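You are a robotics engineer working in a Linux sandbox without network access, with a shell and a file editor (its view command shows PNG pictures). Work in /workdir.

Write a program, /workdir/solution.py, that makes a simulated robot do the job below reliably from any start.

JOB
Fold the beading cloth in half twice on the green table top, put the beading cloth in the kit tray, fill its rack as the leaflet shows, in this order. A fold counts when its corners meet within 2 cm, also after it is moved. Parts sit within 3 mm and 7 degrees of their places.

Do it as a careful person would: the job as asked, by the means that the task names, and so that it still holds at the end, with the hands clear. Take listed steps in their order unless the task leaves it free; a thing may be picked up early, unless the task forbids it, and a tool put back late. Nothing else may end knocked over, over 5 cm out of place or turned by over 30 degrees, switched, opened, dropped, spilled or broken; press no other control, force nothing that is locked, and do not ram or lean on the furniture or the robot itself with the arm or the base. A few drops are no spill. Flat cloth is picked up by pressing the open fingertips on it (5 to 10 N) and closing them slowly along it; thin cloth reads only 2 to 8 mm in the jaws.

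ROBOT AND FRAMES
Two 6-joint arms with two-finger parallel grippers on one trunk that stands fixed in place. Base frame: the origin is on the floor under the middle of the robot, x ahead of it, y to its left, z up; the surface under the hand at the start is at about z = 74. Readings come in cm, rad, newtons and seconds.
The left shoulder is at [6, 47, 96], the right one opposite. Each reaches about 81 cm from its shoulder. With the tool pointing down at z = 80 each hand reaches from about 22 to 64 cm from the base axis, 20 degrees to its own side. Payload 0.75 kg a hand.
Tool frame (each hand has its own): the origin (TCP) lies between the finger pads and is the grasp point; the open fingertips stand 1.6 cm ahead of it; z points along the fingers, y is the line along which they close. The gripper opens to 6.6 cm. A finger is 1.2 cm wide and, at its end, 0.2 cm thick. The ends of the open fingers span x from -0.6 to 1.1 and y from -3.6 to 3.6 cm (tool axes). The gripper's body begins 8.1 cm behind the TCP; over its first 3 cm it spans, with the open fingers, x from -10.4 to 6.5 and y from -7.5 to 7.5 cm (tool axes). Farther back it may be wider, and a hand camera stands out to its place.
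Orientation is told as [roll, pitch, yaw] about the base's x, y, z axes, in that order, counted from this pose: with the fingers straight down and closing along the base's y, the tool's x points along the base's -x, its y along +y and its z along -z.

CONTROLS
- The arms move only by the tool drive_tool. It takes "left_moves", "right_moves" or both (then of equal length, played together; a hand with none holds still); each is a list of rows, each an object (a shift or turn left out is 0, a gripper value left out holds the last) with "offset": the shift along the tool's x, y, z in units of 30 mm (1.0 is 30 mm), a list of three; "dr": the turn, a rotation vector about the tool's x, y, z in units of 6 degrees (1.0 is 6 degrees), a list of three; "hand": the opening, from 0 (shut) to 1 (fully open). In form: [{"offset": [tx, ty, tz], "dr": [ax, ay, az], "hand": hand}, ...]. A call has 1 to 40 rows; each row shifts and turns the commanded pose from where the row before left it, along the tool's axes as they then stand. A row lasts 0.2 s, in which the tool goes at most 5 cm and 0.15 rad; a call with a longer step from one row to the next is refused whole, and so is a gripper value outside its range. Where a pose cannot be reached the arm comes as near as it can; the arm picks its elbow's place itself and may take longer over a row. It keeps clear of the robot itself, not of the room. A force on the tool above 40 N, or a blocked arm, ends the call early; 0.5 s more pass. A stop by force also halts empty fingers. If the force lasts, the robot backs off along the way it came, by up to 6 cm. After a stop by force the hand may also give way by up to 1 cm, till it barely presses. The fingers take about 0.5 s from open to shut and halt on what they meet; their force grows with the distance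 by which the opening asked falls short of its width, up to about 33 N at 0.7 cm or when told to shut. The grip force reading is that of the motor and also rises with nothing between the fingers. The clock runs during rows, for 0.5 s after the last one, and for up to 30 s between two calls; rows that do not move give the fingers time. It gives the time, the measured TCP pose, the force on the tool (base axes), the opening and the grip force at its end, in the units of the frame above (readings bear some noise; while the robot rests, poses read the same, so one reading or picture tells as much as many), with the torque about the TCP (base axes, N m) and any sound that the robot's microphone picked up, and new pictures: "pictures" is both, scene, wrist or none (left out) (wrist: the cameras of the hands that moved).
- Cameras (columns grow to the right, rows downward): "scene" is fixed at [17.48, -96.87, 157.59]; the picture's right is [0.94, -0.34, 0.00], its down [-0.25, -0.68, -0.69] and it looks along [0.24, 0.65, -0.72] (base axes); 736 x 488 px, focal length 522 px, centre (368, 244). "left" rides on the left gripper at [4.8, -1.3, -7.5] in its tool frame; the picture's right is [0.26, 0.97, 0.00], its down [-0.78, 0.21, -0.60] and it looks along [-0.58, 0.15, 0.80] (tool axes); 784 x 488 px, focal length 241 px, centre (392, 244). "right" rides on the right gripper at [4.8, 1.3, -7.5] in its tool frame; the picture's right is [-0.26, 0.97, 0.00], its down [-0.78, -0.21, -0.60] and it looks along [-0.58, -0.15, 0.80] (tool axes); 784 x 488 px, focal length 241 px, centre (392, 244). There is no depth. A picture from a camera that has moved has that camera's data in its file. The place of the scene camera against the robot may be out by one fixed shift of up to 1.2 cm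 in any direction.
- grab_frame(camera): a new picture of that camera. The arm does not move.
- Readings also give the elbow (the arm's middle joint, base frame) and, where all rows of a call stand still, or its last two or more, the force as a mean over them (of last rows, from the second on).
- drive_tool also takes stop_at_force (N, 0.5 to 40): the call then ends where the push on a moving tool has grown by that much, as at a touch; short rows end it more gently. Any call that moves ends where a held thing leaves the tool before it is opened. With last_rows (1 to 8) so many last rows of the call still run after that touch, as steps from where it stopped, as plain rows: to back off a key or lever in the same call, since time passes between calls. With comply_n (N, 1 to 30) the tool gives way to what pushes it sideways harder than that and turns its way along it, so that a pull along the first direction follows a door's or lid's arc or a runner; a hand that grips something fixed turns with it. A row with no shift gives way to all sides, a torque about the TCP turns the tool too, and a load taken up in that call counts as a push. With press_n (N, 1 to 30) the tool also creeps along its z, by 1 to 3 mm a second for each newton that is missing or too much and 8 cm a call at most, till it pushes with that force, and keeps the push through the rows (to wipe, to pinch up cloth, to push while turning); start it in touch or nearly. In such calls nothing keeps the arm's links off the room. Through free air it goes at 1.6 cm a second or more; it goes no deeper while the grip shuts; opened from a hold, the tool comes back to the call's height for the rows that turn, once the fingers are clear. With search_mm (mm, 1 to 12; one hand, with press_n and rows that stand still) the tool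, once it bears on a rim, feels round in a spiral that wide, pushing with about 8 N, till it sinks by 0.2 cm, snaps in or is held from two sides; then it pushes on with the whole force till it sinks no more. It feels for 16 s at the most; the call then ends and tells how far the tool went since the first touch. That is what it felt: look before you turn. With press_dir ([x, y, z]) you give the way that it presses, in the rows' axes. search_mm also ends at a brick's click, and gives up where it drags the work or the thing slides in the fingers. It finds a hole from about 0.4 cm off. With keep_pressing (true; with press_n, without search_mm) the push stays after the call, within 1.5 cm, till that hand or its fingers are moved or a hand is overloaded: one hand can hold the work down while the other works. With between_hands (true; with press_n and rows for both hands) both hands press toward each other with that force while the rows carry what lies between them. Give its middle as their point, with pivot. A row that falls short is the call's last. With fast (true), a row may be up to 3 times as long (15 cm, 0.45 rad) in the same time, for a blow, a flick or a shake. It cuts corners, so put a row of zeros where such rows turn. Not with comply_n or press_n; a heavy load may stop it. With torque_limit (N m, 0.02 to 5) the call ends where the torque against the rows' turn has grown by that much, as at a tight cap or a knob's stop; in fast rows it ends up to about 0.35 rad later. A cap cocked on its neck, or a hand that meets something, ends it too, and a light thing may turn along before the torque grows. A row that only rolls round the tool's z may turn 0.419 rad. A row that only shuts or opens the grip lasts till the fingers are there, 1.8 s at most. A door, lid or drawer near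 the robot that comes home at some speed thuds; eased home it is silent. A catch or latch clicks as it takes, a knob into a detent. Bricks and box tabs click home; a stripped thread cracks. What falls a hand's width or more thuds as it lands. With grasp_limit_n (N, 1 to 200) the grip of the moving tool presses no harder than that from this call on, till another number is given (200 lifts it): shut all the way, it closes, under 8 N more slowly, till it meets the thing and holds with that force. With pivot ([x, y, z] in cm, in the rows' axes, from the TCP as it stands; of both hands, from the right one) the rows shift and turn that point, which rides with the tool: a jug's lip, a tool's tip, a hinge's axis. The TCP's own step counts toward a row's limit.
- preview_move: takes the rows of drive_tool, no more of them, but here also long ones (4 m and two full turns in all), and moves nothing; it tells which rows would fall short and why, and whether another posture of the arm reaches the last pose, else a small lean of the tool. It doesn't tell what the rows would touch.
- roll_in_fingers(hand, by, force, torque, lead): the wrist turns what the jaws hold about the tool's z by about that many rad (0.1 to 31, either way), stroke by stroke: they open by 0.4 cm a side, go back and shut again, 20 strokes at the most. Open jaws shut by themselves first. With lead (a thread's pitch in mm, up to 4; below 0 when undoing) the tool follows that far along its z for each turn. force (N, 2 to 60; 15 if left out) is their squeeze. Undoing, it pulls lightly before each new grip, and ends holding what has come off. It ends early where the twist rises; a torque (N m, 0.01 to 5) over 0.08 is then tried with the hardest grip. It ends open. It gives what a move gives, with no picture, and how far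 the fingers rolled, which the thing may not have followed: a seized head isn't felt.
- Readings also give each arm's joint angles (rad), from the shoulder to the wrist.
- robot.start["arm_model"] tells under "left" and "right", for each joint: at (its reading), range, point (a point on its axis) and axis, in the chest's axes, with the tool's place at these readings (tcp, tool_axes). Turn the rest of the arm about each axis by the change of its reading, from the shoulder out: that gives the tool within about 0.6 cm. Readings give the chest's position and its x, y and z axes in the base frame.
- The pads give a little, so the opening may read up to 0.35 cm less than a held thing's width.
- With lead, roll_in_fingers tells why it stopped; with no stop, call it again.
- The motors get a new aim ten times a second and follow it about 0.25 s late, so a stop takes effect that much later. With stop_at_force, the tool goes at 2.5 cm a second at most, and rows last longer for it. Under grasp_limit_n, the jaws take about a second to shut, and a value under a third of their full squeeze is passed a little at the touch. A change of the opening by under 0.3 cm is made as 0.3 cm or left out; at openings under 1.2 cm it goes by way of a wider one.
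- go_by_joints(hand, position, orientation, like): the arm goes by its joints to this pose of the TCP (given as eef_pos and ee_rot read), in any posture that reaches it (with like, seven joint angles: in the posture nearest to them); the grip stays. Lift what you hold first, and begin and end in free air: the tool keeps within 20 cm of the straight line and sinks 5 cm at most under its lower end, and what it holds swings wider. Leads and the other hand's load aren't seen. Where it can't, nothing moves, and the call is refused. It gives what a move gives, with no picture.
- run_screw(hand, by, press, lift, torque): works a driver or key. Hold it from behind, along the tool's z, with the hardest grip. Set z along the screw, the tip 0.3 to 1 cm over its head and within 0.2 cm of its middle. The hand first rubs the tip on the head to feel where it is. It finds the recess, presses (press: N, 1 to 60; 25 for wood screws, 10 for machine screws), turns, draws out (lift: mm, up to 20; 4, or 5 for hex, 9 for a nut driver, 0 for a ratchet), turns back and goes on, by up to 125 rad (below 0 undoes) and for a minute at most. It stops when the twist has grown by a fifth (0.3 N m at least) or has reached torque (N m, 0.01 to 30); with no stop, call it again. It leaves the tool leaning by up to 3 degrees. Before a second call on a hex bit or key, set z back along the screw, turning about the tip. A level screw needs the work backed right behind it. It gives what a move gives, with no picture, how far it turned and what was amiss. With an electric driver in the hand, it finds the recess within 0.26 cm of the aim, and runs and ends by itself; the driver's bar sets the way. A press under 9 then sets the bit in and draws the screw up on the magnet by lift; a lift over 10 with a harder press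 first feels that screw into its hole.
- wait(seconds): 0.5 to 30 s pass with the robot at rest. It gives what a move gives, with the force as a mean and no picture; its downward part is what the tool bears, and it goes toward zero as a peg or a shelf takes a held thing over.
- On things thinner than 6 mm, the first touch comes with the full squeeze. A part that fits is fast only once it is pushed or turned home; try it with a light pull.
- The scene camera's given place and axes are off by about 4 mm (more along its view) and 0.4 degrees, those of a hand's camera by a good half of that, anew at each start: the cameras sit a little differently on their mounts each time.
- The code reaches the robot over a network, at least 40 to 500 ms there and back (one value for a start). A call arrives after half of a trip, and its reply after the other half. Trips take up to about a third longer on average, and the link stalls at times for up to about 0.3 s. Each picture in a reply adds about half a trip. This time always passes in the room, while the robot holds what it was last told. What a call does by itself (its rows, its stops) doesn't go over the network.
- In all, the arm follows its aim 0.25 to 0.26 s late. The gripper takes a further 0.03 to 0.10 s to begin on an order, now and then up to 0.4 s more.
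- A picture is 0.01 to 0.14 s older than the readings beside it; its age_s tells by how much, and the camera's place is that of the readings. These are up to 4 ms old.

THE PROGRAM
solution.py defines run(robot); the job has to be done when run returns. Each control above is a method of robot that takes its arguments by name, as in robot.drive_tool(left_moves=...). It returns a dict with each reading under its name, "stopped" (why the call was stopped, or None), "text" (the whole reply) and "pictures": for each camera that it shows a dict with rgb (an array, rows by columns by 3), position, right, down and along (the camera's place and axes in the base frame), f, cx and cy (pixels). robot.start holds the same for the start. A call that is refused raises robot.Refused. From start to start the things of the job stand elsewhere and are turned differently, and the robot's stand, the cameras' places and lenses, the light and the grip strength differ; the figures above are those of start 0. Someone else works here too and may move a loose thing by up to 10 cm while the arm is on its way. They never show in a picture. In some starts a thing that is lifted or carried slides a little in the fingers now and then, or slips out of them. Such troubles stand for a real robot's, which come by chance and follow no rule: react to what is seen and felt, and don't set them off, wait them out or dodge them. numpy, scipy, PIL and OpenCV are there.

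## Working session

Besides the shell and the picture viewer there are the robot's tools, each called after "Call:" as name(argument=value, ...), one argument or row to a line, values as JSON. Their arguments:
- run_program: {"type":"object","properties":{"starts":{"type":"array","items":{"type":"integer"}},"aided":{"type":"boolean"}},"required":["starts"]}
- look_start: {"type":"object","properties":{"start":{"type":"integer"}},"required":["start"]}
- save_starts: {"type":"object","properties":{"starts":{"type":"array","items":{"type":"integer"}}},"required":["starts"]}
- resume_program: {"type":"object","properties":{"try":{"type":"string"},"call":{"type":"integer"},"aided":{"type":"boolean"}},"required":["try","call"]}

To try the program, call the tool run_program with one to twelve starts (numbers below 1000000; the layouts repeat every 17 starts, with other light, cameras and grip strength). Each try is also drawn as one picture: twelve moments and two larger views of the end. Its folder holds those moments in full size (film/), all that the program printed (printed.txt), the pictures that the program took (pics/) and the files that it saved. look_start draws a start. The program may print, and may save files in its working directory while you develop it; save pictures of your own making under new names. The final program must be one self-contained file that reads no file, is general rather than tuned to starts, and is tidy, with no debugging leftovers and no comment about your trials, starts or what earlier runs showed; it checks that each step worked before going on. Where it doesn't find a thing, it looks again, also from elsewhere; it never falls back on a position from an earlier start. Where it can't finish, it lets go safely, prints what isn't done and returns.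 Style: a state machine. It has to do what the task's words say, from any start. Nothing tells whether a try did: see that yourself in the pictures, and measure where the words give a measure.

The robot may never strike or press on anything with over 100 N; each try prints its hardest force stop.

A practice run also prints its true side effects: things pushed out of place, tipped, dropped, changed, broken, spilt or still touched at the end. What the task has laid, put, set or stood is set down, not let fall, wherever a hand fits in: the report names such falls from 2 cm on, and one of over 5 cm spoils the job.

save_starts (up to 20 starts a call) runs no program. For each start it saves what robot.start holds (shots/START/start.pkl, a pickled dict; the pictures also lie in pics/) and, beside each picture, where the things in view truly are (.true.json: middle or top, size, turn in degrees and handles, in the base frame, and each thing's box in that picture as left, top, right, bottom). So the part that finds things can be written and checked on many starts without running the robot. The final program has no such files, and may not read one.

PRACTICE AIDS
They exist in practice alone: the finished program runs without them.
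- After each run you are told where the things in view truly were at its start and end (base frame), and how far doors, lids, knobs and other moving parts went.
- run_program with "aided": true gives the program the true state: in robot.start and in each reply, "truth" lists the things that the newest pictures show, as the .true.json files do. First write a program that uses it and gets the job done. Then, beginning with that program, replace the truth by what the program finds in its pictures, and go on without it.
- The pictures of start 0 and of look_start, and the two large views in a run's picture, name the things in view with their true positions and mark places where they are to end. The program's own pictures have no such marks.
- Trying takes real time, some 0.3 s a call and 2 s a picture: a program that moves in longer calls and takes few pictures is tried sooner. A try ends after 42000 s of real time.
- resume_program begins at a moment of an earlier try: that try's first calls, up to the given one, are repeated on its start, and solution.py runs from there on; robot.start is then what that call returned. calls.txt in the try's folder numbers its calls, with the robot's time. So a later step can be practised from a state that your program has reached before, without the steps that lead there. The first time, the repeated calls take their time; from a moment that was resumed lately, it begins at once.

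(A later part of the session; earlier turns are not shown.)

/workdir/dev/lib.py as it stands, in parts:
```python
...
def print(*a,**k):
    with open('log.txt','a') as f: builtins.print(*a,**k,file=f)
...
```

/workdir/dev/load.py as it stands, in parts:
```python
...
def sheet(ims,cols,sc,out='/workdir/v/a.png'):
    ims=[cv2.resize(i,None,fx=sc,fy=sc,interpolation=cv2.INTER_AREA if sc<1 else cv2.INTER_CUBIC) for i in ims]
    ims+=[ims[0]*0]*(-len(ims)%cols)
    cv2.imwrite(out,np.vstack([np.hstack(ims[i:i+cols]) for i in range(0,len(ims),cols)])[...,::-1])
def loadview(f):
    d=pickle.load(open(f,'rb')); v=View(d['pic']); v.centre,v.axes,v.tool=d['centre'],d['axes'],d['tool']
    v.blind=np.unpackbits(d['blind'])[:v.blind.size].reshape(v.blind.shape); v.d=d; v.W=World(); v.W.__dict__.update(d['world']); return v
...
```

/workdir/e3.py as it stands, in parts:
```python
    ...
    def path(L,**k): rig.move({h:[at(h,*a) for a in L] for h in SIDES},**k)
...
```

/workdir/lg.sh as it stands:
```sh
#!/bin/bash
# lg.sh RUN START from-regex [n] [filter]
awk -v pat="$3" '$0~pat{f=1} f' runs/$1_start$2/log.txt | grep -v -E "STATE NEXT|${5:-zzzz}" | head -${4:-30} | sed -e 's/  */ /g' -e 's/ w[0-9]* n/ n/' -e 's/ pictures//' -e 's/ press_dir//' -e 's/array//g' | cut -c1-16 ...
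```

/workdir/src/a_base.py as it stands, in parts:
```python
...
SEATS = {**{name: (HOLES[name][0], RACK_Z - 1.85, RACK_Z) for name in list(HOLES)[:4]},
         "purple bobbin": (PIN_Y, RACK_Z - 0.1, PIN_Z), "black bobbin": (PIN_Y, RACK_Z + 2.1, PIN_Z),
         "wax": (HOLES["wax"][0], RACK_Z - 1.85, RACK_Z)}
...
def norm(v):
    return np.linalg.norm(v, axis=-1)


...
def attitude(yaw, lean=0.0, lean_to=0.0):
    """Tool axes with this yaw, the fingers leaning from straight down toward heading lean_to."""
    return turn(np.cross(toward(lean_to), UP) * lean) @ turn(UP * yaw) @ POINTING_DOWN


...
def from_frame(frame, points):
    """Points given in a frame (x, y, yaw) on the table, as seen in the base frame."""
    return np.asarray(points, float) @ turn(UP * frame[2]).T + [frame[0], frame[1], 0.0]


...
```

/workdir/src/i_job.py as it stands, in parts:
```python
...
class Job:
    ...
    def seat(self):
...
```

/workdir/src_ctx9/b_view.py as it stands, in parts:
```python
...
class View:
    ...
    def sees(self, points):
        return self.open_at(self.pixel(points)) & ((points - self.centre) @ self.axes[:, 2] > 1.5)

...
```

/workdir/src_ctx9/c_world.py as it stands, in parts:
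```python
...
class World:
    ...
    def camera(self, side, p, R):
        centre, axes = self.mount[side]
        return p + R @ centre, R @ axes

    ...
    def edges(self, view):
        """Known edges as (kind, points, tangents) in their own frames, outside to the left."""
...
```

```bash
cd /workdir && cat src/e_cloth.py src/g_fold.py; cat dev/load.py
```

```text
# -------------------------------------------------------------------- cloth

class Cloth:
    """The cloth's outline on a level surface, put together from some pictures.

    Its corners run near left, near right, far right, far left.
    """

    CELL = 0.15

    def __init__(self, views, centre, z=TABLE_Z + 0.1, span=42.0):
        grid = level_grid(centre[:2] - span, centre[:2] + span, self.CELL, z)
        orange, weight = np.zeros((2,) + grid.shape[:2], np.float32)
        for view in views:
            value, seen = view.from_above(view.is_cloth(), grid)
            dark, _ = view.from_above(view.rgb.max(axis=2) < 0.22 * view.level, grid)
            sharpness = seen * (dark < 0.1) * ((view.centre[2] - z) / norm(grid - view.centre) ** 2) ** 4
            orange += value * sharpness
            weight += sharpness
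        mask = cv2.morphologyEx((orange > 0.5 * weight).astype(np.uint8), cv2.MORPH_CLOSE, np.ones((7, 7), np.uint8))
        mask = cv2.morphologyEx(mask, cv2.MORPH_OPEN, np.ones((3, 3), np.uint8))
        outlines = cv2.findContours(mask, cv2.RETR_EXTERNAL, cv2.CHAIN_APPROX_NONE)[0]
        outline = max(outlines, key=cv2.contourArea, default=np.zeros((1, 1, 2), np.int32))
        self.area = cv2.contourArea(outline) * self.CELL ** 2
        j, i = outline[:, 0].T
        self.edge = grid[i, j]
        self.clear = cv2.erode((weight > 0).astype(np.uint8), np.ones((7, 7), np.uint8))[i, j] > 0
        self.mask, self.grid = mask, grid  #DBG
        yaw = wrap(-np.radians(cv2.minAreaRect(outline)[2]), np.pi / 2)
        self.ahead, self.left = toward(yaw), toward(yaw + np.pi / 2)
        found = [self.corner(a * self.ahead, b * self.left) for a, b in ((-1, 1), (-1, -1), (1, -1), (1, 1))]
        self.corners, self.sure = (np.array(column) for column in zip(*found))
        self.centre = self.corners.mean(axis=0)
        self.size = np.array([np.ptp(self.edge @ self.ahead), np.ptp(self.edge @ self.left)])

    @property
    def folds(self):
        """How often the cloth is neatly folded, going by its outline; None where it is not neat."""
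        for folds, sides in enumerate(((1.0, 1.0), (0.5, 1.0), (0.5, 0.5))):
            due = CLOTH_SIDE * np.array(sides)
            if abs(np.sort(self.size) - due).max() < 3.0 and self.area > 0.78 * due.prod():
                return folds
        return None

    def has_ear(self, view):
        """Whether the far corner of a packet lies turned back: its border lines then run crooked."""
        local = level_grid((5.0, 0.8), (14.0, 13.0), 0.1, 0.0)
        grid = self.corners[0] + local[..., :1] * self.ahead - local[..., 1:2] * self.left
        pale, seen = view.from_above(np.log(view.rgb[..., 2] + 10), grid)
        line = (cv2.morphologyEx(pale, cv2.MORPH_TOPHAT, np.ones((9, 9), np.uint8)) > 0.3) & seen
        rows = np.flatnonzero(line.any(axis=1))
        if len(rows) < 20:
            return False
        inmost = line[rows, ::-1].argmax(axis=1)
        return bool((abs(inmost - np.polyval(np.polyfit(rows, inmost, 2), rows)) > 4).sum() > 3)

    def corner(self, a, b):
        """The corner between the edges that face a and b, and whether both are in plain sight there."""
        tip = self.edge[np.argmax(self.edge @ (a + b))]
        u, v = (self.edge - tip) @ a, (self.edge - tip) @ b
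        lines = []
        for across, along in ((u, v), (v, u)):
            near = self.clear & (along < -0.5) & (along > -4.0) & (abs(across) < -0.6 * along)
            if near.sum() < 12:
                return tip, False
            lines.append(np.polyfit(along[near], across[near], 1))
        shift = np.linalg.solve([[1.0, -lines[0][0]], [-lines[1][0], 1.0]], [lines[0][1], lines[1][1]])
        return (tip + shift[0] * a + shift[1] * b, True) if norm(shift) < 0.8 else (tip, False)

    def rim(self, through, direction):
        """Where the line through a point leaves the cloth in this direction."""
        off = abs((self.edge - through) @ np.cross(UP, direction))
        return through + direction * ((self.edge[off < off.min() + 1.0] - through) @ direction).max()


class Folder:
    """The moves that fold the cloth and lay it in the tray."""

    HALF = 16.2
    # The first fold's crease, as (distance from the hems, height[, opening]): laid down, then let go.
    LAY = ((5.5, 9.6), (9.0, 5.8), (12.0, 2.8), (14.5, 1.4))
    LET_GO = ((15.4, 1.4, 1.5), (16.6, 1.8, 3.0), (17.4, 3.0, 4.2), (17.4, 8.0, 4.2))

    def __init__(self, rig):
        self.rig, self.world = rig, rig.world

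    def look(self, centre, folds):
        """The cloth and the right hand's view, from where a cloth with so many folds shows best."""
        centre = at_height(centre, TABLE_Z)
        if folds == 2:
            above = reaching("right", centre - AHEAD * 0.5 + UP * 18, attitude(0.26), AHEAD)
            views = self.rig.look({"right": [(*above, JAW)], **self.aside("left")})
            z = float(self.world.floor(centre)) + 0.8
            return Cloth([views["right"]], centre, z, span=26), views["right"]
        back, apart, height = ((9.0, 17.0, 22.0), (3.0, 10.5, 19.0))[folds]
        spots = {side: centre + [-back, apart * SIGN[side], height - TIP] for side in SIDES}
        views = self.rig.look({side: [(*reaching(side, spot, attitude(0), AHEAD, 58.5), 4.2)] for side, spot in spots.items()})
        return Cloth(views.values(), centre, TABLE_Z + 0.1 + 0.2 * folds, span=36), views["right"]

    def aside(self, side):
        return {side: [PARKED[side]]} if norm(self.rig.pose(side)[0] - PARKED[side][0]) > 6 else {}

    def closing(self, side, start, shift=np.zeros(3), pace=0.33, creep=0.083, still=6):
        """Rows that shut the jaws slowly; the hand moves along shift as far as each finger does."""
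        widths = np.linspace(start, 1.15, int((start - 1.15) / pace) + 1)
        along = self.rig.row_axes(side, shift) / 3
        steps = [(w, (widths[0] - widths[1]) / 2) for w in widths[1:]] + [(0.0, creep)] * still
        return [{"hand": float(w / JAW), "offset": (along * d).tolist(), "dr": [0, 0, 0.1 * (-1) ** i]}
                for i, (w, d) in enumerate(steps)]

    def slide(self, side, shift, pace):
        count = int(norm(shift) / pace) + 1
        return [{"offset": (self.rig.row_axes(side, shift) / count / 3).tolist()}] * count + [{}]

    def let_go(self, sides):
        """Open the fingers where they are and lift them clear."""
        poses = {side: self.rig.pose(side) for side in sides}
        self.rig.move({side: [(p, R, 4.2), (p, R, 4.2), (p + UP * 8, R)] for side, (p, R) in poses.items()}, step=2.0)

    # The first fold: both hands lift the middle line, and the halves hang down alike.

    def aim_at_middle(self, cloth):
        """Poses for pinching both ends of the middle line, each found by the hand's own camera."""
        spots = {side: cloth.rim(cloth.centre, SIGN[side] * cloth.left) - SIGN[side] * cloth.left * 1.8 for side in SIDES}
        yaws, insets = {"left": -np.pi, "right": 0.0}, {"left": 1.3, "right": 1.6}

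        def poses(z, most):
            line = unit(spots["left"] - spots["right"])
            return {side: reaching(side, at_height(spots[side], z), attitude(yaws[side] + heading(line)),
                                   np.cross(line, UP), most) for side in SIDES}

        for _ in range(4):
            views = self.rig.look({side: [pose] for side, pose in poses(TABLE_Z + 12, 58.0).items()}, jaw=4.2, rest=1)
            line, middle, steady = unit(spots["left"] - spots["right"]), (spots["left"] + spots["right"]) / 2, True
            for side, view in views.items():
                seen = Cloth([view], middle, span=30)
                ends = np.argsort(-SIGN[side] * seen.corners @ line)[:2]
                a, b = seen.corners[ends]
                if abs(norm(b - a) - CLOTH_SIDE) > 4:
                    return None
                out = np.cross(UP, unit(b - a))
                out *= np.sign(out @ line) * SIGN[side]
                spot = seen.rim((a + b) / 2 - out * 4, out) - out * insets[side]
                steady &= seen.sure[ends].all() and norm(spot - spots[side]) < 2.5
                spots[side] = spot
                dbg("own", side, a, b, seen.sure[ends], spot)  #DBG
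            if steady:
                break
        return poses(TABLE_Z + 0.2, 58.5)

    def gather(self, grips):
        """Press the open fingertips on the cloth and shut them; returns whether both hands have it."""
        rig = self.rig
        rig.settle({side: (p + UP * 0.9, R) for side, (p, R) in grips.items()}, within=0.25, tries=3)
        rig.press(dict.fromkeys(SIDES, 5), 6)
        rig.press(dict.fromkeys(SIDES, 6), 8, comply_n=1)
        for _ in range(3):
            if not rig.press({side: self.closing(side, max(rig.opening(side), 1.5), still=4) for side in SIDES}, 6):
                break
        return min(map(rig.opening, SIDES)) >= 0.15

    def first_fold(self, cloth):
        """Fold the cloth toward the robot; returns where its middle should be now, or None."""
        rig, world = self.rig, self.world
        grips = self.aim_at_middle(cloth)
        if not grips:
            return None
        if not self.gather(grips):
            self.let_go(SIDES)
            return None
        tips = {side: at_height(rig.tip(side), TABLE_Z) for side in SIDES}
        middle, line = (tips["left"] + tips["right"]) / 2, unit(tips["left"] - tips["right"])
        half = norm(tips["left"] - middle) - 0.2
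        square = turn(UP * wrap(np.pi / 2 - heading(line), np.pi))

        beside_tray = world.tray[1] + TRAY_HALF + 17.5
        y = min(-4.5, max(middle[1], beside_tray)) if beside_tray < -4.5 else max(beside_tray, -2.0)
        edge = from_frame(world.table, [-TABLE_HALF[0], into_frame(world.table, [25.0, y, 0.0])[1], 0.0])[0]
        hem = np.array([max(29.0, edge + 4.5), y, TABLE_Z])
        start = max(21.0, edge - 3.5) - hem[0]
        overhang = hem[0] + start < edge - 2.5  # the hems then come onto the table over its edge

        def lifted(side, z):
            return reaching(side, middle + SIGN[side] * half * line + UP * z, grips[side][1], line, 58.0)

        def crease(side, x, z, *jaw):
            return (*reaching(side, hem + [x, SIGN[side] * half, z], square @ grips[side][1], LEFT), *jaw)

        heights = (20.0, 20.0, 20.0, 17.0, 12.5 if overhang else 15.6)
        rig.move({side: [lifted(side, 12), lifted(side, 20)] + [crease(side, start, z) for z in heights]
                  for side in SIDES}, step=2.8, rest=2)
        rig.catch_up(*SIDES)
        rig.move({side: [crease(side, *step) for step in ((2.0, 12.2 if overhang else 13.0), *self.LAY)]
                  for side in SIDES}, step=1.8, rest=1)
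        rig.move({side: [crease(side, *step) for step in self.LET_GO] for side in SIDES}, step=1.2)
        rig.move({side: [(hem + [10, 14 * SIGN[side], 14], attitude(-SIGN[side] * 0.8))] for side in SIDES})
        return hem + AHEAD * self.HALF / 2

    # The second fold: the right hand lays the strip's right end on its left end.

    def nip(self, edge, inward):
        """Take both layers at an edge; returns how far inside it they are held, or None."""
        rig, width = self.rig, 4.8
        R = attitude(heading(inward) - np.pi / 2, np.radians(2.5), heading(inward))
        p = at_height(edge + inward * (width / 2 - 0.7), TABLE_Z + 0.15) - R[:, 2] * TIP
        rig.move({"right": [(p + UP * 4, R)]}, jaw=width)
        rig.settle({"right": (p + UP * 1.1, R)}, within=0.2, tries=3)
        rig.press({"right": 4}, 12)
        rig.press({"right": 6}, 12, comply_n=1)
        bite = (rig.tip("right") - edge) @ inward + width / 2
        rig.press({"right": self.closing("right", width, inward)}, 12)  # the inner finger stays put
        return bite if rig.opening("right") >= 0.15 else None

    @staticmethod
    def low(spot, z, R, *jaw):
        """A pose of the right hand whose lower fingertip is z above a spot."""
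        p, Q = reaching("right", spot + UP * z, R, np.cross(R[:, 1], UP))
        return (p + UP * abs(Q[2, 1]) * sum(jaw) / 2, Q, *jaw)

    def second_fold(self, strip, view):
        """Fold the strip to the left; returns where its middle should be now, or None."""
        rig, along = self.rig, 9.2  # the grip's distance from the hems
        left = unit(strip.corners[0] - strip.corners[1])
        ahead = np.cross(left, UP)
        R = attitude(heading(ahead))

        def strip_in(view, z):
            return Cloth([view], strip.centre, TABLE_Z + z, span=28)

        near = strip_in(view, 0.2)
        edge = near.rim(near.corners[1] + ahead * along + left * 5, -left)
        rig.move({"left": [PARKED["left"]], "right": [(edge + left * 1.7 + UP * 9, R)]})
        bite = self.nip(edge, left)
        if bite is None:
            self.let_go(["right"])
            return None

        # A strip whose left end is out of reach is drawn to the right as it is lifted.
        held = at_height(rig.tip("right"), TABLE_Z)
        draw = max(0.0, held[1] + CLOTH_SIDE - bite - max(self.world.tray[1] + TRAY_HALF + 17.5, 0.0))
        arc = ((1, 4), (4 - draw / 2, 9), (7 - draw, 12), (12 - draw, 13))
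        view = rig.look({"right": [self.low(held + left * y, z, R) for y, z in arc]}, step=2.0)["right"]
        far = at_height(strip_in(view, 0.3).corners[3], TABLE_Z)
        corner = far - ahead * self.HALF
        left = unit(left - ahead * np.clip(-(corner - held + ahead * along) @ ahead / 26, -0.2, 0.2))
        ahead = np.cross(left, UP)
        R = attitude(heading(ahead))
        goal = corner + ahead * (along - 0.6) - left * (bite - 0.3)
        view = rig.look({"right": [self.low(goal - left * 8, 9, R)]}, step=2.0, rest=1)["right"]
        rig.catch_up("right")
        corner = np.array([far[0] - self.HALF, strip_in(view, 0.25).rim(far - AHEAD * 12.5 - LEFT * 4, LEFT)[1], TABLE_Z])
        goal = corner + ahead * (along - 0.3) - left * (bite - 0.5)
        lean = abs(self.low(goal, 1.7, R)[1][2, 1])
        goal -= left * 0.5 * min(1.0, lean / 0.2)  # a leaning hand lays the end farther
        rig.move({"right": [self.low(goal - left * 2, 3.6, R), self.low(goal, 1.7, R)]}, step=1.5, rest=1)
        release = ((0.6, 1.7, 1.5), (1.8, 1.8, 3.5), (1.8, 1.8, 3.5), (2.5, 8.0, 3.5))
        rig.move({"right": [self.low(goal + left * y, z, R, jaw) for y, z, jaw in release]}, step=1.2)
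        return corner + (AHEAD - LEFT) * self.HALF / 2

    def smooth(self, packet):
        """Stroke a turned-back corner out with the shut fingers."""
        R, corner = attitude(heading(packet.ahead)), at_height(packet.corners[0], TABLE_Z)
        way = [self.low(corner + packet.ahead * x - packet.left * y, z, R, 0.0) for x, y, z in
               ((6.5, 7.5, 7.0), (6.5, 7.5, 1.8), (13.0, 2.0, 1.8), (18.0, -2.0, 2.4), (18.0, -2.0, 8.0))]
        self.rig.move({"right": way[:2]}, step=2.5, rest=1)
        self.rig.catch_up("right")
        self.rig.move({"right": way[2:]}, step=1.5)

    # Stowing: one finger slides under the crease, so that the layers keep their places.

    def lack_of_room(self, packet):
        """How much too close to the tray the packet lies for the hand to get under it."""
        return self.world.tray[1] + TRAY_HALF + 16 - packet.rim(packet.centre, -packet.left)[1]

    def draw_away(self, packet):
        """Draw the packet away from the tray under the left fingertips; returns its new middle."""
        rig, shift = self.rig, LEFT * self.lack_of_room(packet)
        spot = at_height(packet.rim(packet.centre, -packet.left) + packet.left * 10.5, TABLE_Z)
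        out = heading(spot - shoulder("left"))
        p, R = reaching("left", spot, attitude(out + np.pi / 2, np.radians(16), out), toward(out + np.pi / 2), 55.0)
        rig.move({"left": [(p + UP * 12 + LEFT * 4, R, 0.0), (p + UP * 5, R), (p + UP * 2.2, R)],
                  "right": [(at_height(spot - LEFT * 24, 92.0), attitude(0))] * 3}, rest=1)
        rig.press({"left": 6}, 4)
        rig.press({"left": self.slide("left", shift, 1.0)}, 4)
        p, R = rig.pose("left")
        rig.move({"left": [(p + UP * 4, R), (p + UP * 14, attitude(0)), PARKED["left"]]}, step=2.8)
        return packet.centre + shift

    @staticmethod
    def leaning(spot, z, yaw, lean, *jaw):
        R = attitude(yaw, lean, yaw + np.pi / 2)
        return (spot + UP * z - R[:, 2] * TIP, R, *jaw)

    def stow(self, packet):
        """Carry the packet into the tray; returns where its middle should be now, or None."""
        rig, tray = self.rig, self.world.tray
        lean, width, bite, left = np.radians(40), 4.0, 3.2, packet.left
        crease, yaw = at_height(packet.rim(packet.centre, -left), TABLE_Z), heading(packet.ahead)
        p, R = self.leaning(crease - left, 0.0, yaw, lean)
        p = p + R[:, 1] * width / 2
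        rig.move({"right": [(p + UP * 9, R), (p + UP * 4, R)]}, jaw=width)
        rig.settle({"right": (p + UP * 0.9, R)}, within=0.25, tries=2)
        rig.press({"right": 5}, 4)
        rig.press({"right": self.slide("right", left * (1 + bite - width * np.cos(lean)), 0.4)}, 4)
        rig.press({"right": self.closing("right", width, left * np.cos(lean) - UP * np.sin(lean), 0.31, 0.05)}, 4)
        p, R = rig.pose("right")
        rig.move({"right": [(p + UP, R), (p + UP * 2.2, R)]}, step=1.0, rest=2)
        if rig.opening("right") < 0.15:
            self.let_go(["right"])
            return None

        held, across = at_height(rig.tip("right"), TABLE_Z), toward(tray[2] + np.pi / 2)
        goal = from_frame(tray, [WELL[0], -6.2, TABLE_Z])
        gate = from_frame(tray, [WELL[0] + 0.5, 10.8, TABLE_Z])
        swing = np.clip(wrap(heading(gate - held) + np.pi / 2), -0.6, 0.6)
        rig.move({"right": [self.leaning(held, 4, yaw, lean), self.leaning(0.6 * held + 0.4 * gate, 7, 0.6 * swing, lean),
                            self.leaning(gate, 7, 0.4 * swing, lean)]}, step=2.0, rest=1)
        rig.move({"right": [self.leaning(goal + across * y, z, tray[2], lean) for y, z in ((10, 6.5), (4, 5.0))]},
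                 step=2.0, rest=1)
        rig.catch_up("right")
        rig.move({"right": [self.leaning(goal, 2.1, tray[2], 0.4)]}, step=1.5, rest=1)
        release = ((0.1, 2.0, 1.6), (0.4, 2.2, 3.4), (1.4, 4.0, 3.8), (2.5, 9.0, 3.8))
        rig.move({"right": [self.leaning(goal - across * y, z, tray[2], 0.4, jaw) for y, z, jaw in release]}, step=1.2)
        return from_frame(tray, [*WELL, TABLE_Z])
import glob,sys,os
src=''.join(open(f).read() for f in sorted(glob.glob('/workdir/src/*.py')))
exec(compile(src,'all','exec'),globals())
def dbg(*a):
    if VERB: print(*a)
VERB=False
def readpose(r,h): return np.array(r[h+'_eef_pos']),Rotation.from_euler('xyz',r[h+'_ee_rot']).as_matrix()@POINTING_DOWN
def mkview(W,r,h):
    v=View(r['pictures'][h]); v.centre,v.axes=W.mount[h]
    for sg in(1,-1):
        for hull in FINGER_HULLS: cv2.fillConvexPoly(v.blind,cv2.convexHull(np.round(v.pixel(place_finger(hull,r[h+'_opening'],sg))).astype(np.int32)),1)
    v.blind=cv2.dilate(v.blind,np.ones((5,5),np.uint8))
    v.tool=W.true_pose(h,*readpose(r,h)); v.centre,v.axes=W.camera(h,*v.tool)
    return v
def draw(v):
    im=v.rgb.astype(np.uint8).copy(); im[v.blind>0,2]=120
    if hasattr(v,'fit'):
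        for u in v.fit[3]: cv2.circle(im,tuple(np.round(u).astype(int).tolist()),1,(255,0,255),-1)
        for u in v.fit[4]: cv2.circle(im,tuple(np.round(u).astype(int).tolist()),2,(255,0,0),-1)
    return im
def sheet(ims,cols,sc,out='/workdir/v/a.png'):
    ims=[cv2.resize(i,None,fx=sc,fy=sc,interpolation=cv2.INTER_AREA if sc<1 else cv2.INTER_CUBIC) for i in ims]
    ims+=[ims[0]*0]*(-len(ims)%cols)
    cv2.imwrite(out,np.vstack([np.hstack(ims[i:i+cols]) for i in range(0,len(ims),cols)])[...,::-1])
def loadview(f):
    d=pickle.load(open(f,'rb')); v=View(d['pic']); v.centre,v.axes,v.tool=d['centre'],d['axes'],d['tool']
    v.blind=np.unpackbits(d['blind'])[:v.blind.size].reshape(v.blind.shape); v.d=d; v.W=World(); v.W.__dict__.update(d['world']); return v
def toolview(f):
    v=loadview(f); v.centre,v.axes=v.W.mount[v.d['side']]; return v
```

```bash
cd /workdir && for s in 103 110 115 102 111 2021 3001 3002 112 2032; do echo == $s; grep -E "STATE (CHECK|SEARCH)|SITS|UNDONE" runs/035_start$s/log.txt | sed -e 's/  */ /g' | cut -c1-120 | head -18; done 2>&1 | head -120
```

```text
== 103
STATE SEARCH red tube
SITS red tube [-0.03 0.11 0.17] [-0.1 -1.18] 0.74 8.1/9.8
SITS green tube [0.03 0.09 0.08] [-0.07 -1.15] 0.64 4.4/9.7
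SITS blue tube [0.03 0.08 0.19] [-0.61 -0.89] 0.75 4.0/9.7
SITS needle case [ 0.01 0.4 -0.02] [ 0.08 -2.18] 0.72 3.8/5.3
SITS purple bobbin [0.07 0.07 0.15] [0.42 0.52] 0.82 3.3/8.0
SITS black bobbin [0.08 0.01 0.15] [-0.66 -0.61] 0.74 4.8/7.9
SITS wax [ 0.16 0. -0.11] [ 0.02 -1.73] 0.64 12.4/13.2
STATE CHECK_RACK 
SITS red tube [-1.8 0.2 0. ] [0. 0.] 0.00 3.6/4.9
SITS green tube [0. 0. 0.] [0. 0.] 0.00 0.0/0.0
SITS blue tube [0.41 0.23 0.08] [-1.18 -2.09] 0.41 0.2/11.8
SITS needle case [ 0.08 0.04 -0.05] [-0.8 -0.1] 0.68 4.4/6.9
SITS purple bobbin [0.01 0.01 0.08] [-0.39 -0.32] 0.65 -1.0/8.3
SITS black bobbin [ 0.01 -0.09 0.02] [ 2.26 -1.72] 0.71 3.0/8.4
SITS wax [ 0. -3.2 0. ] [0. 0.] 0.00 0.0/0.0
STATE SEARCH red tube
UNDONE ['put the red tube in the rack', 'put the green tube in the rack', 'put the wax in the rack']
== 110
STATE SEARCH red tube
SITS red tube [0.04 0.1 0.04] [-0.17 -1.91] 0.78 8.0/9.7
SITS green tube [ 0.06 0.1 -0.01] [-0.68 -1.38] 0.69 4.3/9.6
SITS blue tube [0.07 0.04 0.03] [ 0.6 -0.02] 0.65 3.8/9.8
SITS needle case [-0.07 0.5 -0.02] [-2.22 0.82] 0.26 5.5/5.9
SITS purple bobbin [ 0.08 0.03 -0.01] [0.61 1.6 ] 0.82 3.4/8.0
SITS black bobbin [0.02 0.05 0.03] [ 0.6 -0.27] 0.82 5.3/8.0
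SITS wax [ 0.12 0.19 -0.19] [ 1.07 -2.4 ] 0.66 12.9/13.2
STATE CHECK_RACK 
SITS red tube [-2.4 -0.1 0. ] [0. 0.] 0.00 3.7/5.0
SITS green tube [0. 0.8 0. ] [0. 0.] 0.00 0.0/0.0
SITS blue tube [-0.28 0.29 0.1 ] [ 2.9 -0.78] 0.47 -0.9/12.6
SITS needle case [-0.63 0.11 -0.09] [-0.84 0.48] 0.67 5.3/6.9
SITS purple bobbin [-0.64 0.06 0.04] [-0.11 -0.02] 0.64 -1.2/8.3
SITS black bobbin [-0.6 -0.02 -0.14] [ 3.13 -1.66] 0.71 3.4/8.4
SITS wax [ 0.13 -0.59 -0.13] [-1.23 -1.2 ] 0.58 0.9/4.1
STATE SEARCH red tube
UNDONE ['put the red tube in the rack', 'put the green tube in the rack']
== 115
STATE SEARCH red tube
SITS red tube [0.06 0.1 0.07] [-0.45 -1.83] 0.75 8.1/9.9
SITS green tube [ 0.14 0.16 -0.03] [-0.32 -0.54] 0.63 3.8/10.3
SITS blue tube [-0. 0.12 0.02] [ 0.73 -1.73] 0.68 3.7/9.8
SITS needle case [ 0.04 0.3 -0.02] [-0.33 -2.95] 0.62 4.5/5.3
SITS purple bobbin [ 0.02 0.03 -0.02] [0.59 1.56] 0.82 3.3/8.0
SITS black bobbin [0.07 0.11 0.02] [-0.55 -0.03] 0.79 5.2/7.9
STATE SEARCH wax
STATE SEARCH wax
SITS wax [ 0.17 0.04 -0.25] [-0.94 -2.13] 0.73 12.7/13.0
STATE CHECK_RACK 
SITS red tube [-2.53 -1.2 -0.1 ] [ 1.22 -2.85] 0.45 3.9/4.8
SITS green tube [0. 0.8 0. ] [0. 0.] 0.00 0.0/0.0
SITS blue tube [-0.23 0.08 0.09] [ 1.91 -0.01] 0.42 -0.7/12.6
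SITS needle case [-0.74 0.13 -0.08] [-0.21 0.24] 0.64 5.1/7.1
SITS purple bobbin [-0.74 0.09 0.11] [-0.61 0.69] 0.61 -0.2/8.3
SITS black bobbin [-0.66 0.11 -0.07] [ 3.28 -1.77] 0.72 2.5/8.4
SITS wax [ 0.5 -1.4 0. ] [0. 0.] 0.00 1.3/2.6
== 102
STATE SEARCH red tube
SITS red tube [0.03 0.1 0.07] [ 0.18 -1.2 ] 0.75 7.9/9.9
SITS green tube [ 0.03 0.17 -0.03] [ 0.95 -1.92] 0.67 4.3/9.7
SITS blue tube [0.05 0.07 0.01] [ 0.19 -1.12] 0.73 3.8/9.7
SITS needle case [ 0. 0.35 -0.08] [ 0.38 -3.55] 0.64 4.6/5.2
SITS purple bobbin [ 0. -0.06 -0.05] [0.35 1.88] 0.79 3.2/8.0
SITS black bobbin [ 0.01 -0.02 -0.01] [0.2 0.27] 0.83 5.3/7.9
SITS wax [ 0.07 0.01 -0.21] [ 1.15 -1.97] 0.64 12.5/13.1
STATE CHECK_RACK 
SITS red tube [-2. 0. 0.] [0. 0.] 0.00 3.6/5.3
SITS green tube [0.2 0.8 0. ] [0. 0.] 0.00 0.1/1.0
SITS blue tube [-0.31 0.24 0.15] [ 2.23 -1.65] 0.60 -0.7/12.4
SITS needle case [-0.62 0.15 -0.04] [-1.13 0.07] 0.68 5.2/7.0
SITS purple bobbin [-0.69 0.02 0.03] [0.27 0.66] 0.62 -0.5/8.3
SITS black bobbin [-0.62 0.04 -0.1 ] [ 3.92 -2.34] 0.83 5.0/8.4
SITS wax [ 0.7 -1.4 0. ] [0. 0.] 0.00 0.8/1.5
STATE SEARCH red tube
SITS red tube [0.08 0.12 0.11] [ 0.6 -0.87] 0.89 7.8/9.4
== 111
STATE SEARCH red tube
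SITS red tube [0.04 0.09 0.05] [-0.36 -0.98] 0.73 6.6/9.8
SITS green tube [ 0.06 0.12 -0.04] [-0.61 -0.93] 0.63 4.3/9.7
SITS blue tube [0.02 0.05 0.02] [-0.01 -1.36] 0.72 3.9/9.6
SITS needle case [-0.02 0.32 0.01] [-1.23 -0.98] 0.38 4.5/5.5
SITS purple bobbin [ 0.02 -0.06 -0.06] [0.45 1.73] 0.81 3.4/8.0
SITS black bobbin [ 0.07 -0.04 0.01] [-0.15 0.08] 0.88 5.2/7.9
SITS wax [ 0.1 0.04 -0.25] [ 0.79 -3. ] 0.59 12.7/12.9
STATE CHECK_RACK 
SITS red tube [-1.6 0.3 0. ] [0. 0.] 0.00 3.5/4.6
SITS green tube [0. 0.8 0. ] [0. 0.] 0.00 0.0/0.0
SITS blue tube [0.36 0.19 0.08] [ 2.23 -1.07] 0.47 -0.4/12.3
SITS needle case [-0.02 0.09 -0.04] [-0.35 -0.08] 0.60 5.2/7.0
SITS purple bobbin [-0.05 -0. 0.01] [0.57 0.11] 0.71 -0.2/8.3
SITS black bobbin [ 0.04 -0.02 -0.07] [ 2.67 -1.62] 0.71 5.1/8.4
SITS wax [ 0.8 -0.59 -0.11] [-0.52 -0.18] 0.63 0.3/2.5
STATE SEARCH red tube
SITS red tube [0.08 0.15 0.05] [-0.19 -0.07] 0.77 7.8/10.2
== 2021
STATE SEARCH red tube
SITS red tube [0.03 0.09 0.26] [-1.17 -1.64] 0.73 8.2/9.7
SITS green tube [-0.01 0.11 0.12] [-0.49 -0.7 ] 0.72 4.0/9.9
SITS blue tube [-0.01 0.11 0.09] [0.5 0.2] 0.75 3.6/10.0
SITS needle case [ 0.09 0.39 -0.17] [-0.21 -0.03] 0.44 4.9/6.0
SITS purple bobbin [ 0.05 -0.06 0. ] [0.45 1.67] 0.71 3.7/8.0
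SITS black bobbin [ 0.1 -0.03 0.11] [0.08 0.51] 0.82 5.1/8.0
SITS wax [ 0.09 -0.02 -0.05] [ 0.83 -2.8 ] 0.73 12.6/13.1
STATE CHECK_RACK 
SITS red tube [-1.5 -0.5 0. ] [0. 0.] 0.00 3.5/4.8
SITS green tube [0. 0.8 0. ] [0. 0.] 0.00 0.0/0.0
SITS blue tube [0.34 0.14 0.21] [2.49 0.19] 0.43 -0.4/12.7
SITS needle case [-0.02 0.06 0.01] [-0.11 -0.34] 0.68 5.7/7.2
SITS purple bobbin [-0.08 -0.04 0.14] [ 1.14 -0.08] 0.68 0.4/8.3
SITS black bobbin [ 0.04 -0.07 0.06] [0.88 0.2 ] 0.81 5.0/8.3
SITS wax [ 0.89 -0.65 -0.07] [-0.91 -1.02] 0.80 0.1/2.2
STATE SEARCH red tube
SITS red tube [0.05 0.1 0.17] [0.01 0.04] 0.77 8.5/10.2
== 3001
STATE SEARCH red tube
SITS red tube [0.07 0.12 0.01] [ 0.07 -0.66] 0.72 7.7/9.9
SITS green tube [ 0.04 0.15 -0. ] [ 0.2 -1.77] 0.59 4.1/9.6
SITS blue tube [ 0.07 0.21 -0.07] [ 0.66 -2.25] 0.65 3.6/9.8
STATE SEARCH needle case
```

```bash
cd /workdir && grep -n -A6 "STATE CHECK_RACK" runs/035_start110/log.txt | head -9 | cut -c1-170; cat > t41.py <<'E'
exec(open('dev/load.py').read())
f=sorted(glob.glob('runs/035_start110/v*_right.pkl'))[-1]
v=loadview(f); W=v.W; W.state[-3:]=[30,-35,0]
for yaw in (0,-0.26,0.26):
  for x,z in ((-2,89),(1,89),(2.5,89),(4,89),(0,92),(1.5,92),(3,92),(0,95),(2,95)):
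    p=from_frame(W.tray,[x,0,z]); v.centre,v.axes=W.camera('right',p,attitude(yaw))
    print(yaw,x,z,[round(float(v.sees(W.seat(n).edges(v.centre)[0]).mean()),2) for n in SEATS], v.d['opening'])
E
python3 t41.py
```

```text
570:STATE CHECK_RACK 
571-  [216] t583.6 w1802 n17 r [ 27.68 -36.15  88.51] -0.49 F-3.1 T-0.07 o6.32 g0.1 pictures 
572-     view right (53, 53, 128) 0 0.55 [-0.07  0.06 -0.08] [ 0.16 -0.19 -0.2 ] [ 0.82  0.18 -0.  ]
573-SITS red tube [-2.4 -0.1  0. ] [0. 0.] 0.00 3.7/5.0
574-SITS green tube [0.  0.8 0. ] [0. 0.] 0.00 0.0/0.0
575-SITS blue tube [-0.28  0.29  0.1 ] [ 2.9  -0.78] 0.47 -0.9/12.6
576-SITS needle case [-0.63  0.11 -0.09] [-0.84  0.48] 0.67 5.3/6.9
0 -2 89 [0.42, 0.14, 0.92, 1.0, 0.75, 0.61, 0.27] 4.61
0 1 89 [1.0, 0.77, 0.87, 1.0, 0.89, 0.79, 0.77] 4.61
0 2.5 89 [1.0, 1.0, 0.98, 1.0, 1.0, 0.9, 1.0] 4.61
0 4 89 [1.0, 1.0, 1.0, 1.0, 1.0, 1.0, 1.0] 4.61
0 0 92 [1.0, 0.77, 0.96, 1.0, 1.0, 0.86, 0.75] 4.61
0 1.5 92 [1.0, 1.0, 1.0, 1.0, 1.0, 0.97, 1.0] 4.61
0 3 92 [1.0, 1.0, 1.0, 1.0, 1.0, 1.0, 1.0] 4.61
0 0 95 [1.0, 0.99, 1.0, 1.0, 1.0, 1.0, 1.0] 4.61
0 2 95 [1.0, 1.0, 1.0, 1.0, 1.0, 1.0, 1.0] 4.61
-0.26 -2 89 [1.0, 0.6, 0.57, 1.0, 1.0, 1.0, 0.48] 4.61
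-0.26 1 89 [1.0, 1.0, 0.89, 1.0, 0.89, 0.72, 0.46] 4.61
-0.26 2.5 89 [1.0, 1.0, 1.0, 1.0, 0.93, 0.83, 0.59] 4.61
-0.26 4 89 [1.0, 1.0, 1.0, 1.0, 1.0, 0.92, 0.89] 4.61
-0.26 0 92 [1.0, 1.0, 0.93, 1.0, 1.0, 1.0, 0.64] 4.61
-0.26 1.5 92 [1.0, 1.0, 1.0, 1.0, 1.0, 0.97, 0.7] 4.61
-0.26 3 92 [1.0, 1.0, 1.0, 1.0, 1.0, 1.0, 0.84] 4.61
-0.26 0 95 [1.0, 1.0, 1.0, 1.0, 1.0, 1.0, 0.77] 4.61
-0.26 2 95 [1.0, 1.0, 1.0, 1.0, 1.0, 1.0, 0.89] 4.61
0.26 -2 89 [0.0, 0.35, 1.0, 1.0, 0.69, 0.18, 0.73] 4.61
0.26 1 89 [0.47, 0.37, 1.0, 1.0, 1.0, 0.86, 1.0] 4.61
0.26 2.5 89 [0.8, 0.74, 1.0, 1.0, 1.0, 1.0, 1.0] 4.61
0.26 4 89 [1.0, 1.0, 1.0, 1.0, 1.0, 1.0, 1.0] 4.61
0.26 0 92 [0.47, 0.43, 1.0, 1.0, 1.0, 0.92, 1.0] 4.61
0.26 1.5 92 [0.8, 0.75, 1.0, 1.0, 1.0, 1.0, 1.0] 4.61
0.26 3 92 [1.0, 1.0, 1.0, 1.0, 1.0, 1.0, 1.0] 4.61
0.26 0 95 [0.7, 0.74, 1.0, 1.0, 1.0, 1.0, 1.0] 4.61
0.26 2 95 [1.0, 1.0, 1.0, 1.0, 1.0, 1.0, 1.0] 4.61
```

```bash
cd /workdir && ./lg.sh 035 3000 KNOCK 70 "settle|view|held\?" | cut -c1-150
```

```text
KNOCK red tube True
 [51] t152.5 n26 l [33.78 8.49 80.4 ] -1.28 F3.0 T0.08 o2.21 g24.9 
 held [0.27 0.05 5.62] [-0. -0.34] 0.48 0.43
 [52] t154.7 n2 l [33.71 8.37 80.44] -0.80 F1.9 T0.03 o6.58 g0.0 
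 [53] t157.2 n8 l [33.71 8.35 80.44] -0.75 F2.9 T0.02 o6.58 g0.1 
STATE SEARCH red tube
 [54] t163.2 n25 l [29.82 29.78 97.59] -0.55 F0.7 T-0.11 o6.58 g0.0 
 found blue tube [38.77 22.57] 1.6; wax [37.94 35.86] 1.6; green tube [27.14 29.78] 1.6; black bobbin [32.1 31.23] 1.5; needle case [44.22 35.83] 1.2;
 [55] t167.8 n9 l [41.61 32.2 98.05] -0.17 F-1.4 T0.01 o6.58 g0.0 
 found wax [38. 35.82] 1.7; purple bobbin [44.6 44.05] 1.7; blue tube [38.78 22.6 ] 1.4; needle case [44.29 35.74] 1.3;
 [56] t171.6 n9 l [54.12 31.92 95.87] -0.04 F-1.6 T0.08 o6.58 g0.1 
 found purple bobbin [44.63 44.06] 1.7; needle case [44.46 35.7 ] 1.5;
 [57] t176.0 n12 r [ 29.77 -10.56 95.22] -1.48 F-0.6 T0.07 o6.61 g0.1 l [31.51 29.17 96.01] 0.24 F1.0 T-0.02 o6.58 g0.0 
 found blue tube [38.76 21.86] 1.2; red tube [35.57 5.32] LYING 1.0;
STATE PICK red tube
 [58] t183.7 n22 l [30.94 -0.42 84.15] 0.31 F2.9 T0.12 o4.65 g0.1 r [ 31.18 -28.53 95.8 ] 0.35 F0.5 T0.11 o6.61 g0.1 
 found red tube [35.28 5.46] LYING 1.2;
STATE PICK red tube
 [59] t188.8 n14 l [40.06 10.7 84.13] 0.09 F2.2 T0.13 o4.65 g0.0 
 found red tube [34.3 4.26] LYING 0.7;
 [60] t192.8 n6 l [39.07 9.68 83.97] 0.44 F2.2 T0.07 o4.65 g0.0 
 [61] t195.0 n6 l [35.12 5.68 75.9 ] -0.60 F3.4 T-0.04 o4.65 g0.0 
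AT red tube left [-0.72 0.45 0.09] 0.31 lean 34
 [62] t197.5 n6 l [38.14 9.68 83.31] -1.96 F-4.4 T-0.10 o4.65 g0.0 
 [63] t199.5 n5 l [38.63 8.76 83.96] 0.15 F2.1 T0.06 o4.65 g0.1 
 [64] t201.7 n6 l [34.86 5.08 76.07] -0.41 F1.6 T0.01 o4.65 g0.1 
AT red tube left [ 0.21 0.22 -0.24] 0.30 lean 34
 [65] t203.7 n2 l [34.79 5.12 76.03] -0.64 F3.7 T-0.10 o2.3 g24.9 
STATE SET_DOWN red tube
 [66] t211.0 n31 l [34.34 0.51 81.3 ] 0.61 F3.2 T0.06 o2.3 g24.4 
 held [-2.86 0. 3.59] [40.8 -0.05] 0.17 0.45
 [67] t213.2 n4 l [34.53 0.61 78.3 ] 0.81 F-6.2 T-0.08 o2.3 g25.4 
 [68] t215.2 n5 l [34.69 0.52 78.22] 0.06 F3.5 T-0.12 o2.3 g24.8 press_n 
STOOD red tube [34.3 0.13 73.66] [ 0.03 -0.12]
 [69] t217.3 n2 l [34.65 0.54 78.25] 0.17 F1.0 T-0.05 o6.3 g0.0 
 [70] t219.3 n5 l [34.5 0.58 84.66] 0.63 F-4.6 T0.16 o6.3 g0.1 
 found
STATE PICK red tube
 [71] t223.6 n14 r [34.8 0.74 84.48] -0.01 F2.8 T0.03 o4.59 g0.1 l [30.92 28.68 95.5 ] -0.51 F0.1 T-0.04 o6.3 g0.1 
 found
STATE SEARCH red tube
 [72] t228.8 n15 l [29.57 29.95 97.19] -0.42 F-2.5 T0.05 o6.61 g0.0 r [ 30.87 -28.78 95.48] 0.27 F1.2 T0.11 o4.59 g0.1 
 found wax [37.92 35.82] 1.7; black bobbin [32.09 31.24] 1.6; purple bobbin [44.52 44.09] 1.5; green tube [27.25 29.75] 1.5; needle case [44.2 35.75] 
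STATE PICK red tube
 [73] t234.6 n15 r [34.42 1.31 84.08] 0.21 F3.1 T-0.03 o4.59 g0.1 
 found
STATE SEARCH red tube
 [74] t239.5 n15 l [29.85 30.09 97.98] 0.02 F-3.3 T0.09 o6.61 g0.0 r [ 31.03 -28.98 95.49] -0.03 F0.5 T0.04 o4.59 g0.1 
 found purple bobbin [44.59 44.08] 1.7; wax [37.95 35.81] 1.6; green tube [27.2 29.75] 1.5; black bobbin [32.13 31.21] 1.5; needle case [44.26 35.77] 
STATE PICK red tube
 [75] t245.3 n15 r [34.41 0.95 83.79] 0.07 F2.7 T-0.01 o4.59 g0.1 
 found
STATE SEARCH red tube
 [76] t250.2 n15 l [30.06 30.03 98.18] -0.22 F-2.0 T-0.04 o6.61 g0.0 r [ 31. -28.85 95.76] 0.06 F-0.2 T0.05 o4.59 g0.0 
 found wax [37.95 35.84] 1.7; green tube [27.2 29.79] 1.6; purple bobbin [44.59 44.11] 1.6; black bobbin [32.12 31.25] 1.5; needle case [44.23 35.79] 
STATE PICK red tube
 [77] t256.0 n15 r [34.65 1.11 84.12] -0.08 F2.9 T0.03 o4.59 g0.1 
 found
STATE SEARCH red tube
 [78] t260.8 n15 l [30.26 29.91 98.35] -0.51 F1.1 T-0.04 o6.61 g0.0 r [ 31.07 -28.86 95.52] -0.03 F0.6 T-0.05 o4.59 g0.2 
 found wax [37.98 35.83] 1.6; green tube [27.21 29.78] 1.5; black bobbin [32.13 31.23] 1.5; blue tube [38.77 22.61] 1.4; needle case [44.23 35.8 ] 1.1
STATE PICK red tube
 [79] t266.7 n15 r [34.39 1.12 84. ] 0.04 F2.2 T-0.06 o4.59 g0.1 
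 found
STATE SEARCH red tube
 [80] t271.1 n11 l [31.21 29.15 96.28] -0.22 F3.6 T-0.05 o6.61 g0.1 r [ 31.16 -28.78 95.49] 0.05 F0.4 T-0.02 o6.61 g0.0 
UNDONE ['put the red tube in the rack', 'put the green tube in the rack', 'put the blue tube in the rack', 'put the needle case in the rack', 'put the
```

```bash
cd /workdir && cat t26.py; python3 - <<'E'
exec(open('dev/load.py').read())
ims=[]
for f in ('035_start3000/v053_left','035_start3000/v058_left','035_start3000/v061_left','035_start3000/v066_left','035_start3000/v070_left','035_start3000/v071_right'):
    if not os.path.exists('runs/'+f+'.pkl'): print('no',f); f='035_start3000/v057_right'
    v=loadview('runs/'+f+'.pkl'); ims.append(v.d['pic']['rgb'][40:340,200:600].copy())
    print(f,[ {k:t[k] for k in t if k in('middle','size','turn','lies','tilt')} for t in v.d['truth'] if t['name'].startswith('red')][:1])
sheet(ims,3,1.2)
E
```

```text
exec(open('dev/load.py').read())
sheet([draw(loadview(f)) for f in sys.argv[1:]],2,0.9)
no 035_start3000/v053_left
035_start3000/v057_right []
035_start3000/v058_left []
035_start3000/v061_left []
035_start3000/v066_left []
035_start3000/v070_left []
035_start3000/v071_right []
```

View /workdir/v/a.png

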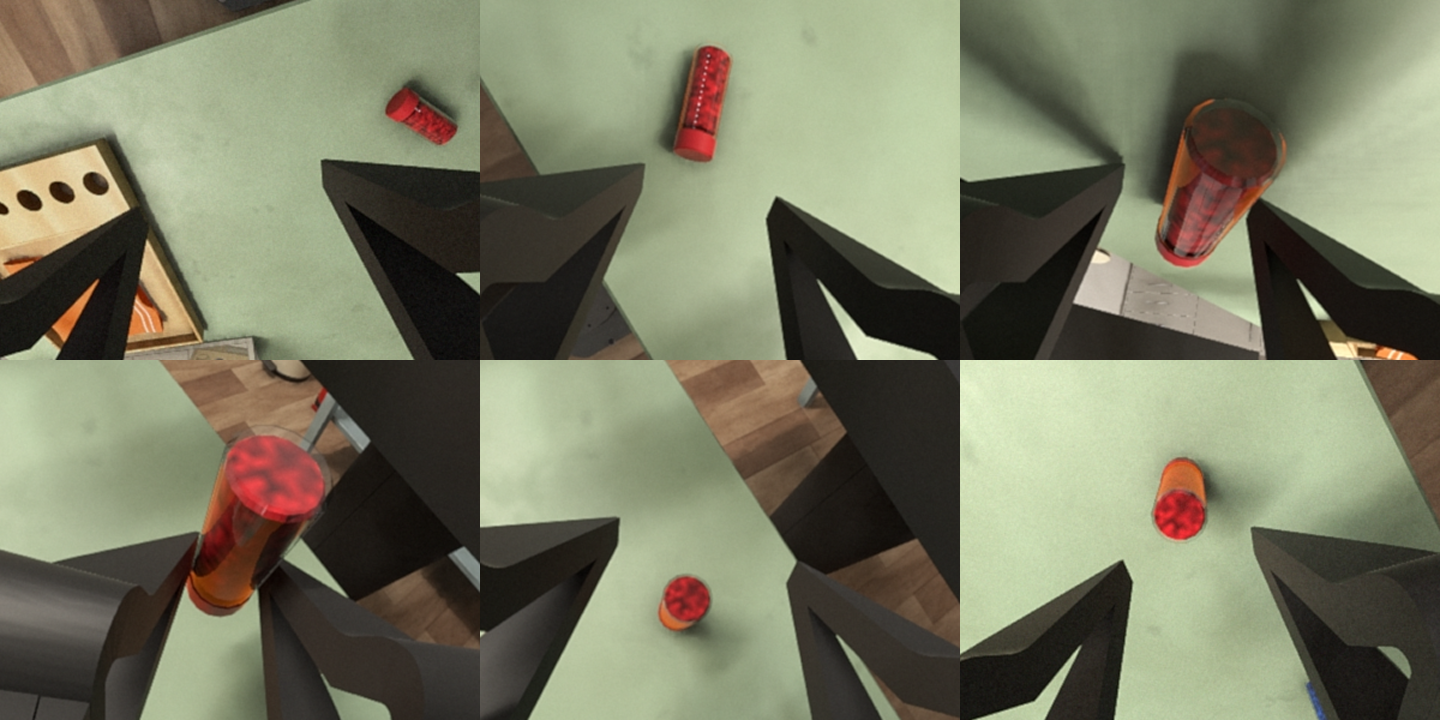

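```bash
cd /workdir && ./lg.sh 035 3003 KNOCK 26 "settle|view|held\?" | cut -c1-130; echo; grep -B8 -A14 -m1 "STATE SEARCH wax" runs/035_start115/log.txt | grep -v -E "settle|view|held\?" | sed -e 's/  */ /g' | cut -c1-140; python3 - <<'E'
exec(open('dev/load.py').read())
for s in (102,103,110,111,112,115,2021,2032,3000,3001,3002,3003):
    seen={}
    for f in sorted(glob.glob(f'runs/035_start{s}/v*.pkl')):
        d=pickle.load(open(f,'rb'))
        for t in d['truth'] or []:
            if 'middle' in t and t['name'] not in('beading cloth',):
                m=np.array(t['middle']); o=seen.get(t['name'])
                if o is not None and m[1]>8 and o[1]>8 and abs(m[2]-o[2])<0.3 and m[2]<77.5 and norm(m-o)>0.7: print(s,f[-15:],t['name'],o,m)
                seen[t['name']]=m
E
```

```text
KNOCK blue tube True
 [102] t260.7 n18 l [41.37 42.28 80.73] 0.92 F2.9 T0.02 o2.23 g33.3 
 held [ 0.07 -0. 5.61] [ 0.16 -0.05] 0.69 0.69
 [103] t262.8 n2 l [41.16 42.24 80.83] 1.24 F-0.4 T-0.03 o6.6 g0.1 
 [104] t265.1 n8 l [41.15 42.24 80.83] 1.24 F-0.7 T-0.05 o6.6 g0.1 
STATE SEARCH blue tube
 [105] t269.0 n16 l [29.79 30.44 97.47] -0.01 F1.8 T0.02 o6.6 g0.0 
 found wax [38.07 26.18] 1.7; purple bobbin [36.52 36.45] 1.5; black bobbin [63.48 44.24] 1.4; needle case [42.29 28.15] 1.3; blue
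STATE PICK blue tube
 [106] t272.7 n11 l [40.25 41.29 84.55] -0.14 F1.5 T0.07 o4.6 g0.1 
 found wax [38.06 26.14] 1.8; purple bobbin [36.52 36.38] 1.7; black bobbin [63.51 44.15] 1.3; blue tube [41.61 43.31] LYING 1.1;
STATE PICK blue tube
 [107] t278.6 n21 l [36.5 38.03 83.99] 0.52 F2.9 T0.15 o4.6 g0.1 
 found purple bobbin [36.46 36.48] 1.7; blue tube [41.32 43.38] LYING 1.3;
STATE PICK blue tube
 [108] t285.7 n28 l [46.83 48.76 84.04] 0.13 F3.2 T-0.12 o4.6 g0.0 
 found blue tube [41.49 43.22] LYING 1.2;
STATE PICK blue tube
 [109] t293.1 n30 l [35.91 37.66 84.1 ] 0.28 F2.6 T0.11 o4.6 g0.0 
 found purple bobbin [36.43 36.46] 1.6; blue tube [41.25 43.34] LYING 1.3;
STATE PICK blue tube
 [110] t300.3 n30 l [46.39 48.84 83.58] 0.27 F3.1 T-0.07 o4.6 g0.1 
 found blue tube [41.45 43.22] LYING 1.1;
STATE PICK blue tube
 [111] t307.5 n28 l [36.4 37.97 84.26] 0.06 F3.9 T0.13 o4.6 g0.2 
 found purple bobbin [36.39 36.46] 1.7; blue tube [41.26 43.37] LYING 1.3;

AT wax left [-1.07 4.5 -0.07] 0.00 lean 0
 [185] t445.0 w1499 n4 l [62.43 46.96 82.87] -0.55 F-4.6 T0.06 o5.75 g0.1 
STATE NEXT_PART wax
STATE PICK wax
 [186] t447.3 w1504 n8 l [58.68 39.4 83.39] -0.02 F0.0 T-0.06 o5.75 g0.1 pictures 
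 found
STATE NEXT_PART wax
STATE SEARCH wax
 [187] t451.2 w1512 n15 l [30.17 29.91 97.84] 0.48 F0.3 T0.13 o6.35 g0.0 pictures 
 found wax [61.63 33.41] 1.6;
STATE PICK wax
 [188] t455.2 w1520 n15 l [61.85 32.89 84.5 ] -0.54 F2.8 T-0.01 o5.75 g0.1 pictures 
 found
STATE NEXT_PART wax
STATE SEARCH wax
 [189] t459.1 w1529 n15 l [30.21 30.18 97.71] 0.38 F0.3 T0.02 o6.35 g0.1 pictures 
 found wax [61.7 33.36] 1.7;
STATE PICK wax
 [190] t463.0 w1538 n15 l [61.83 32.99 84.49] -0.32 F2.3 T-0.03 o5.75 g0.0 pictures 
```

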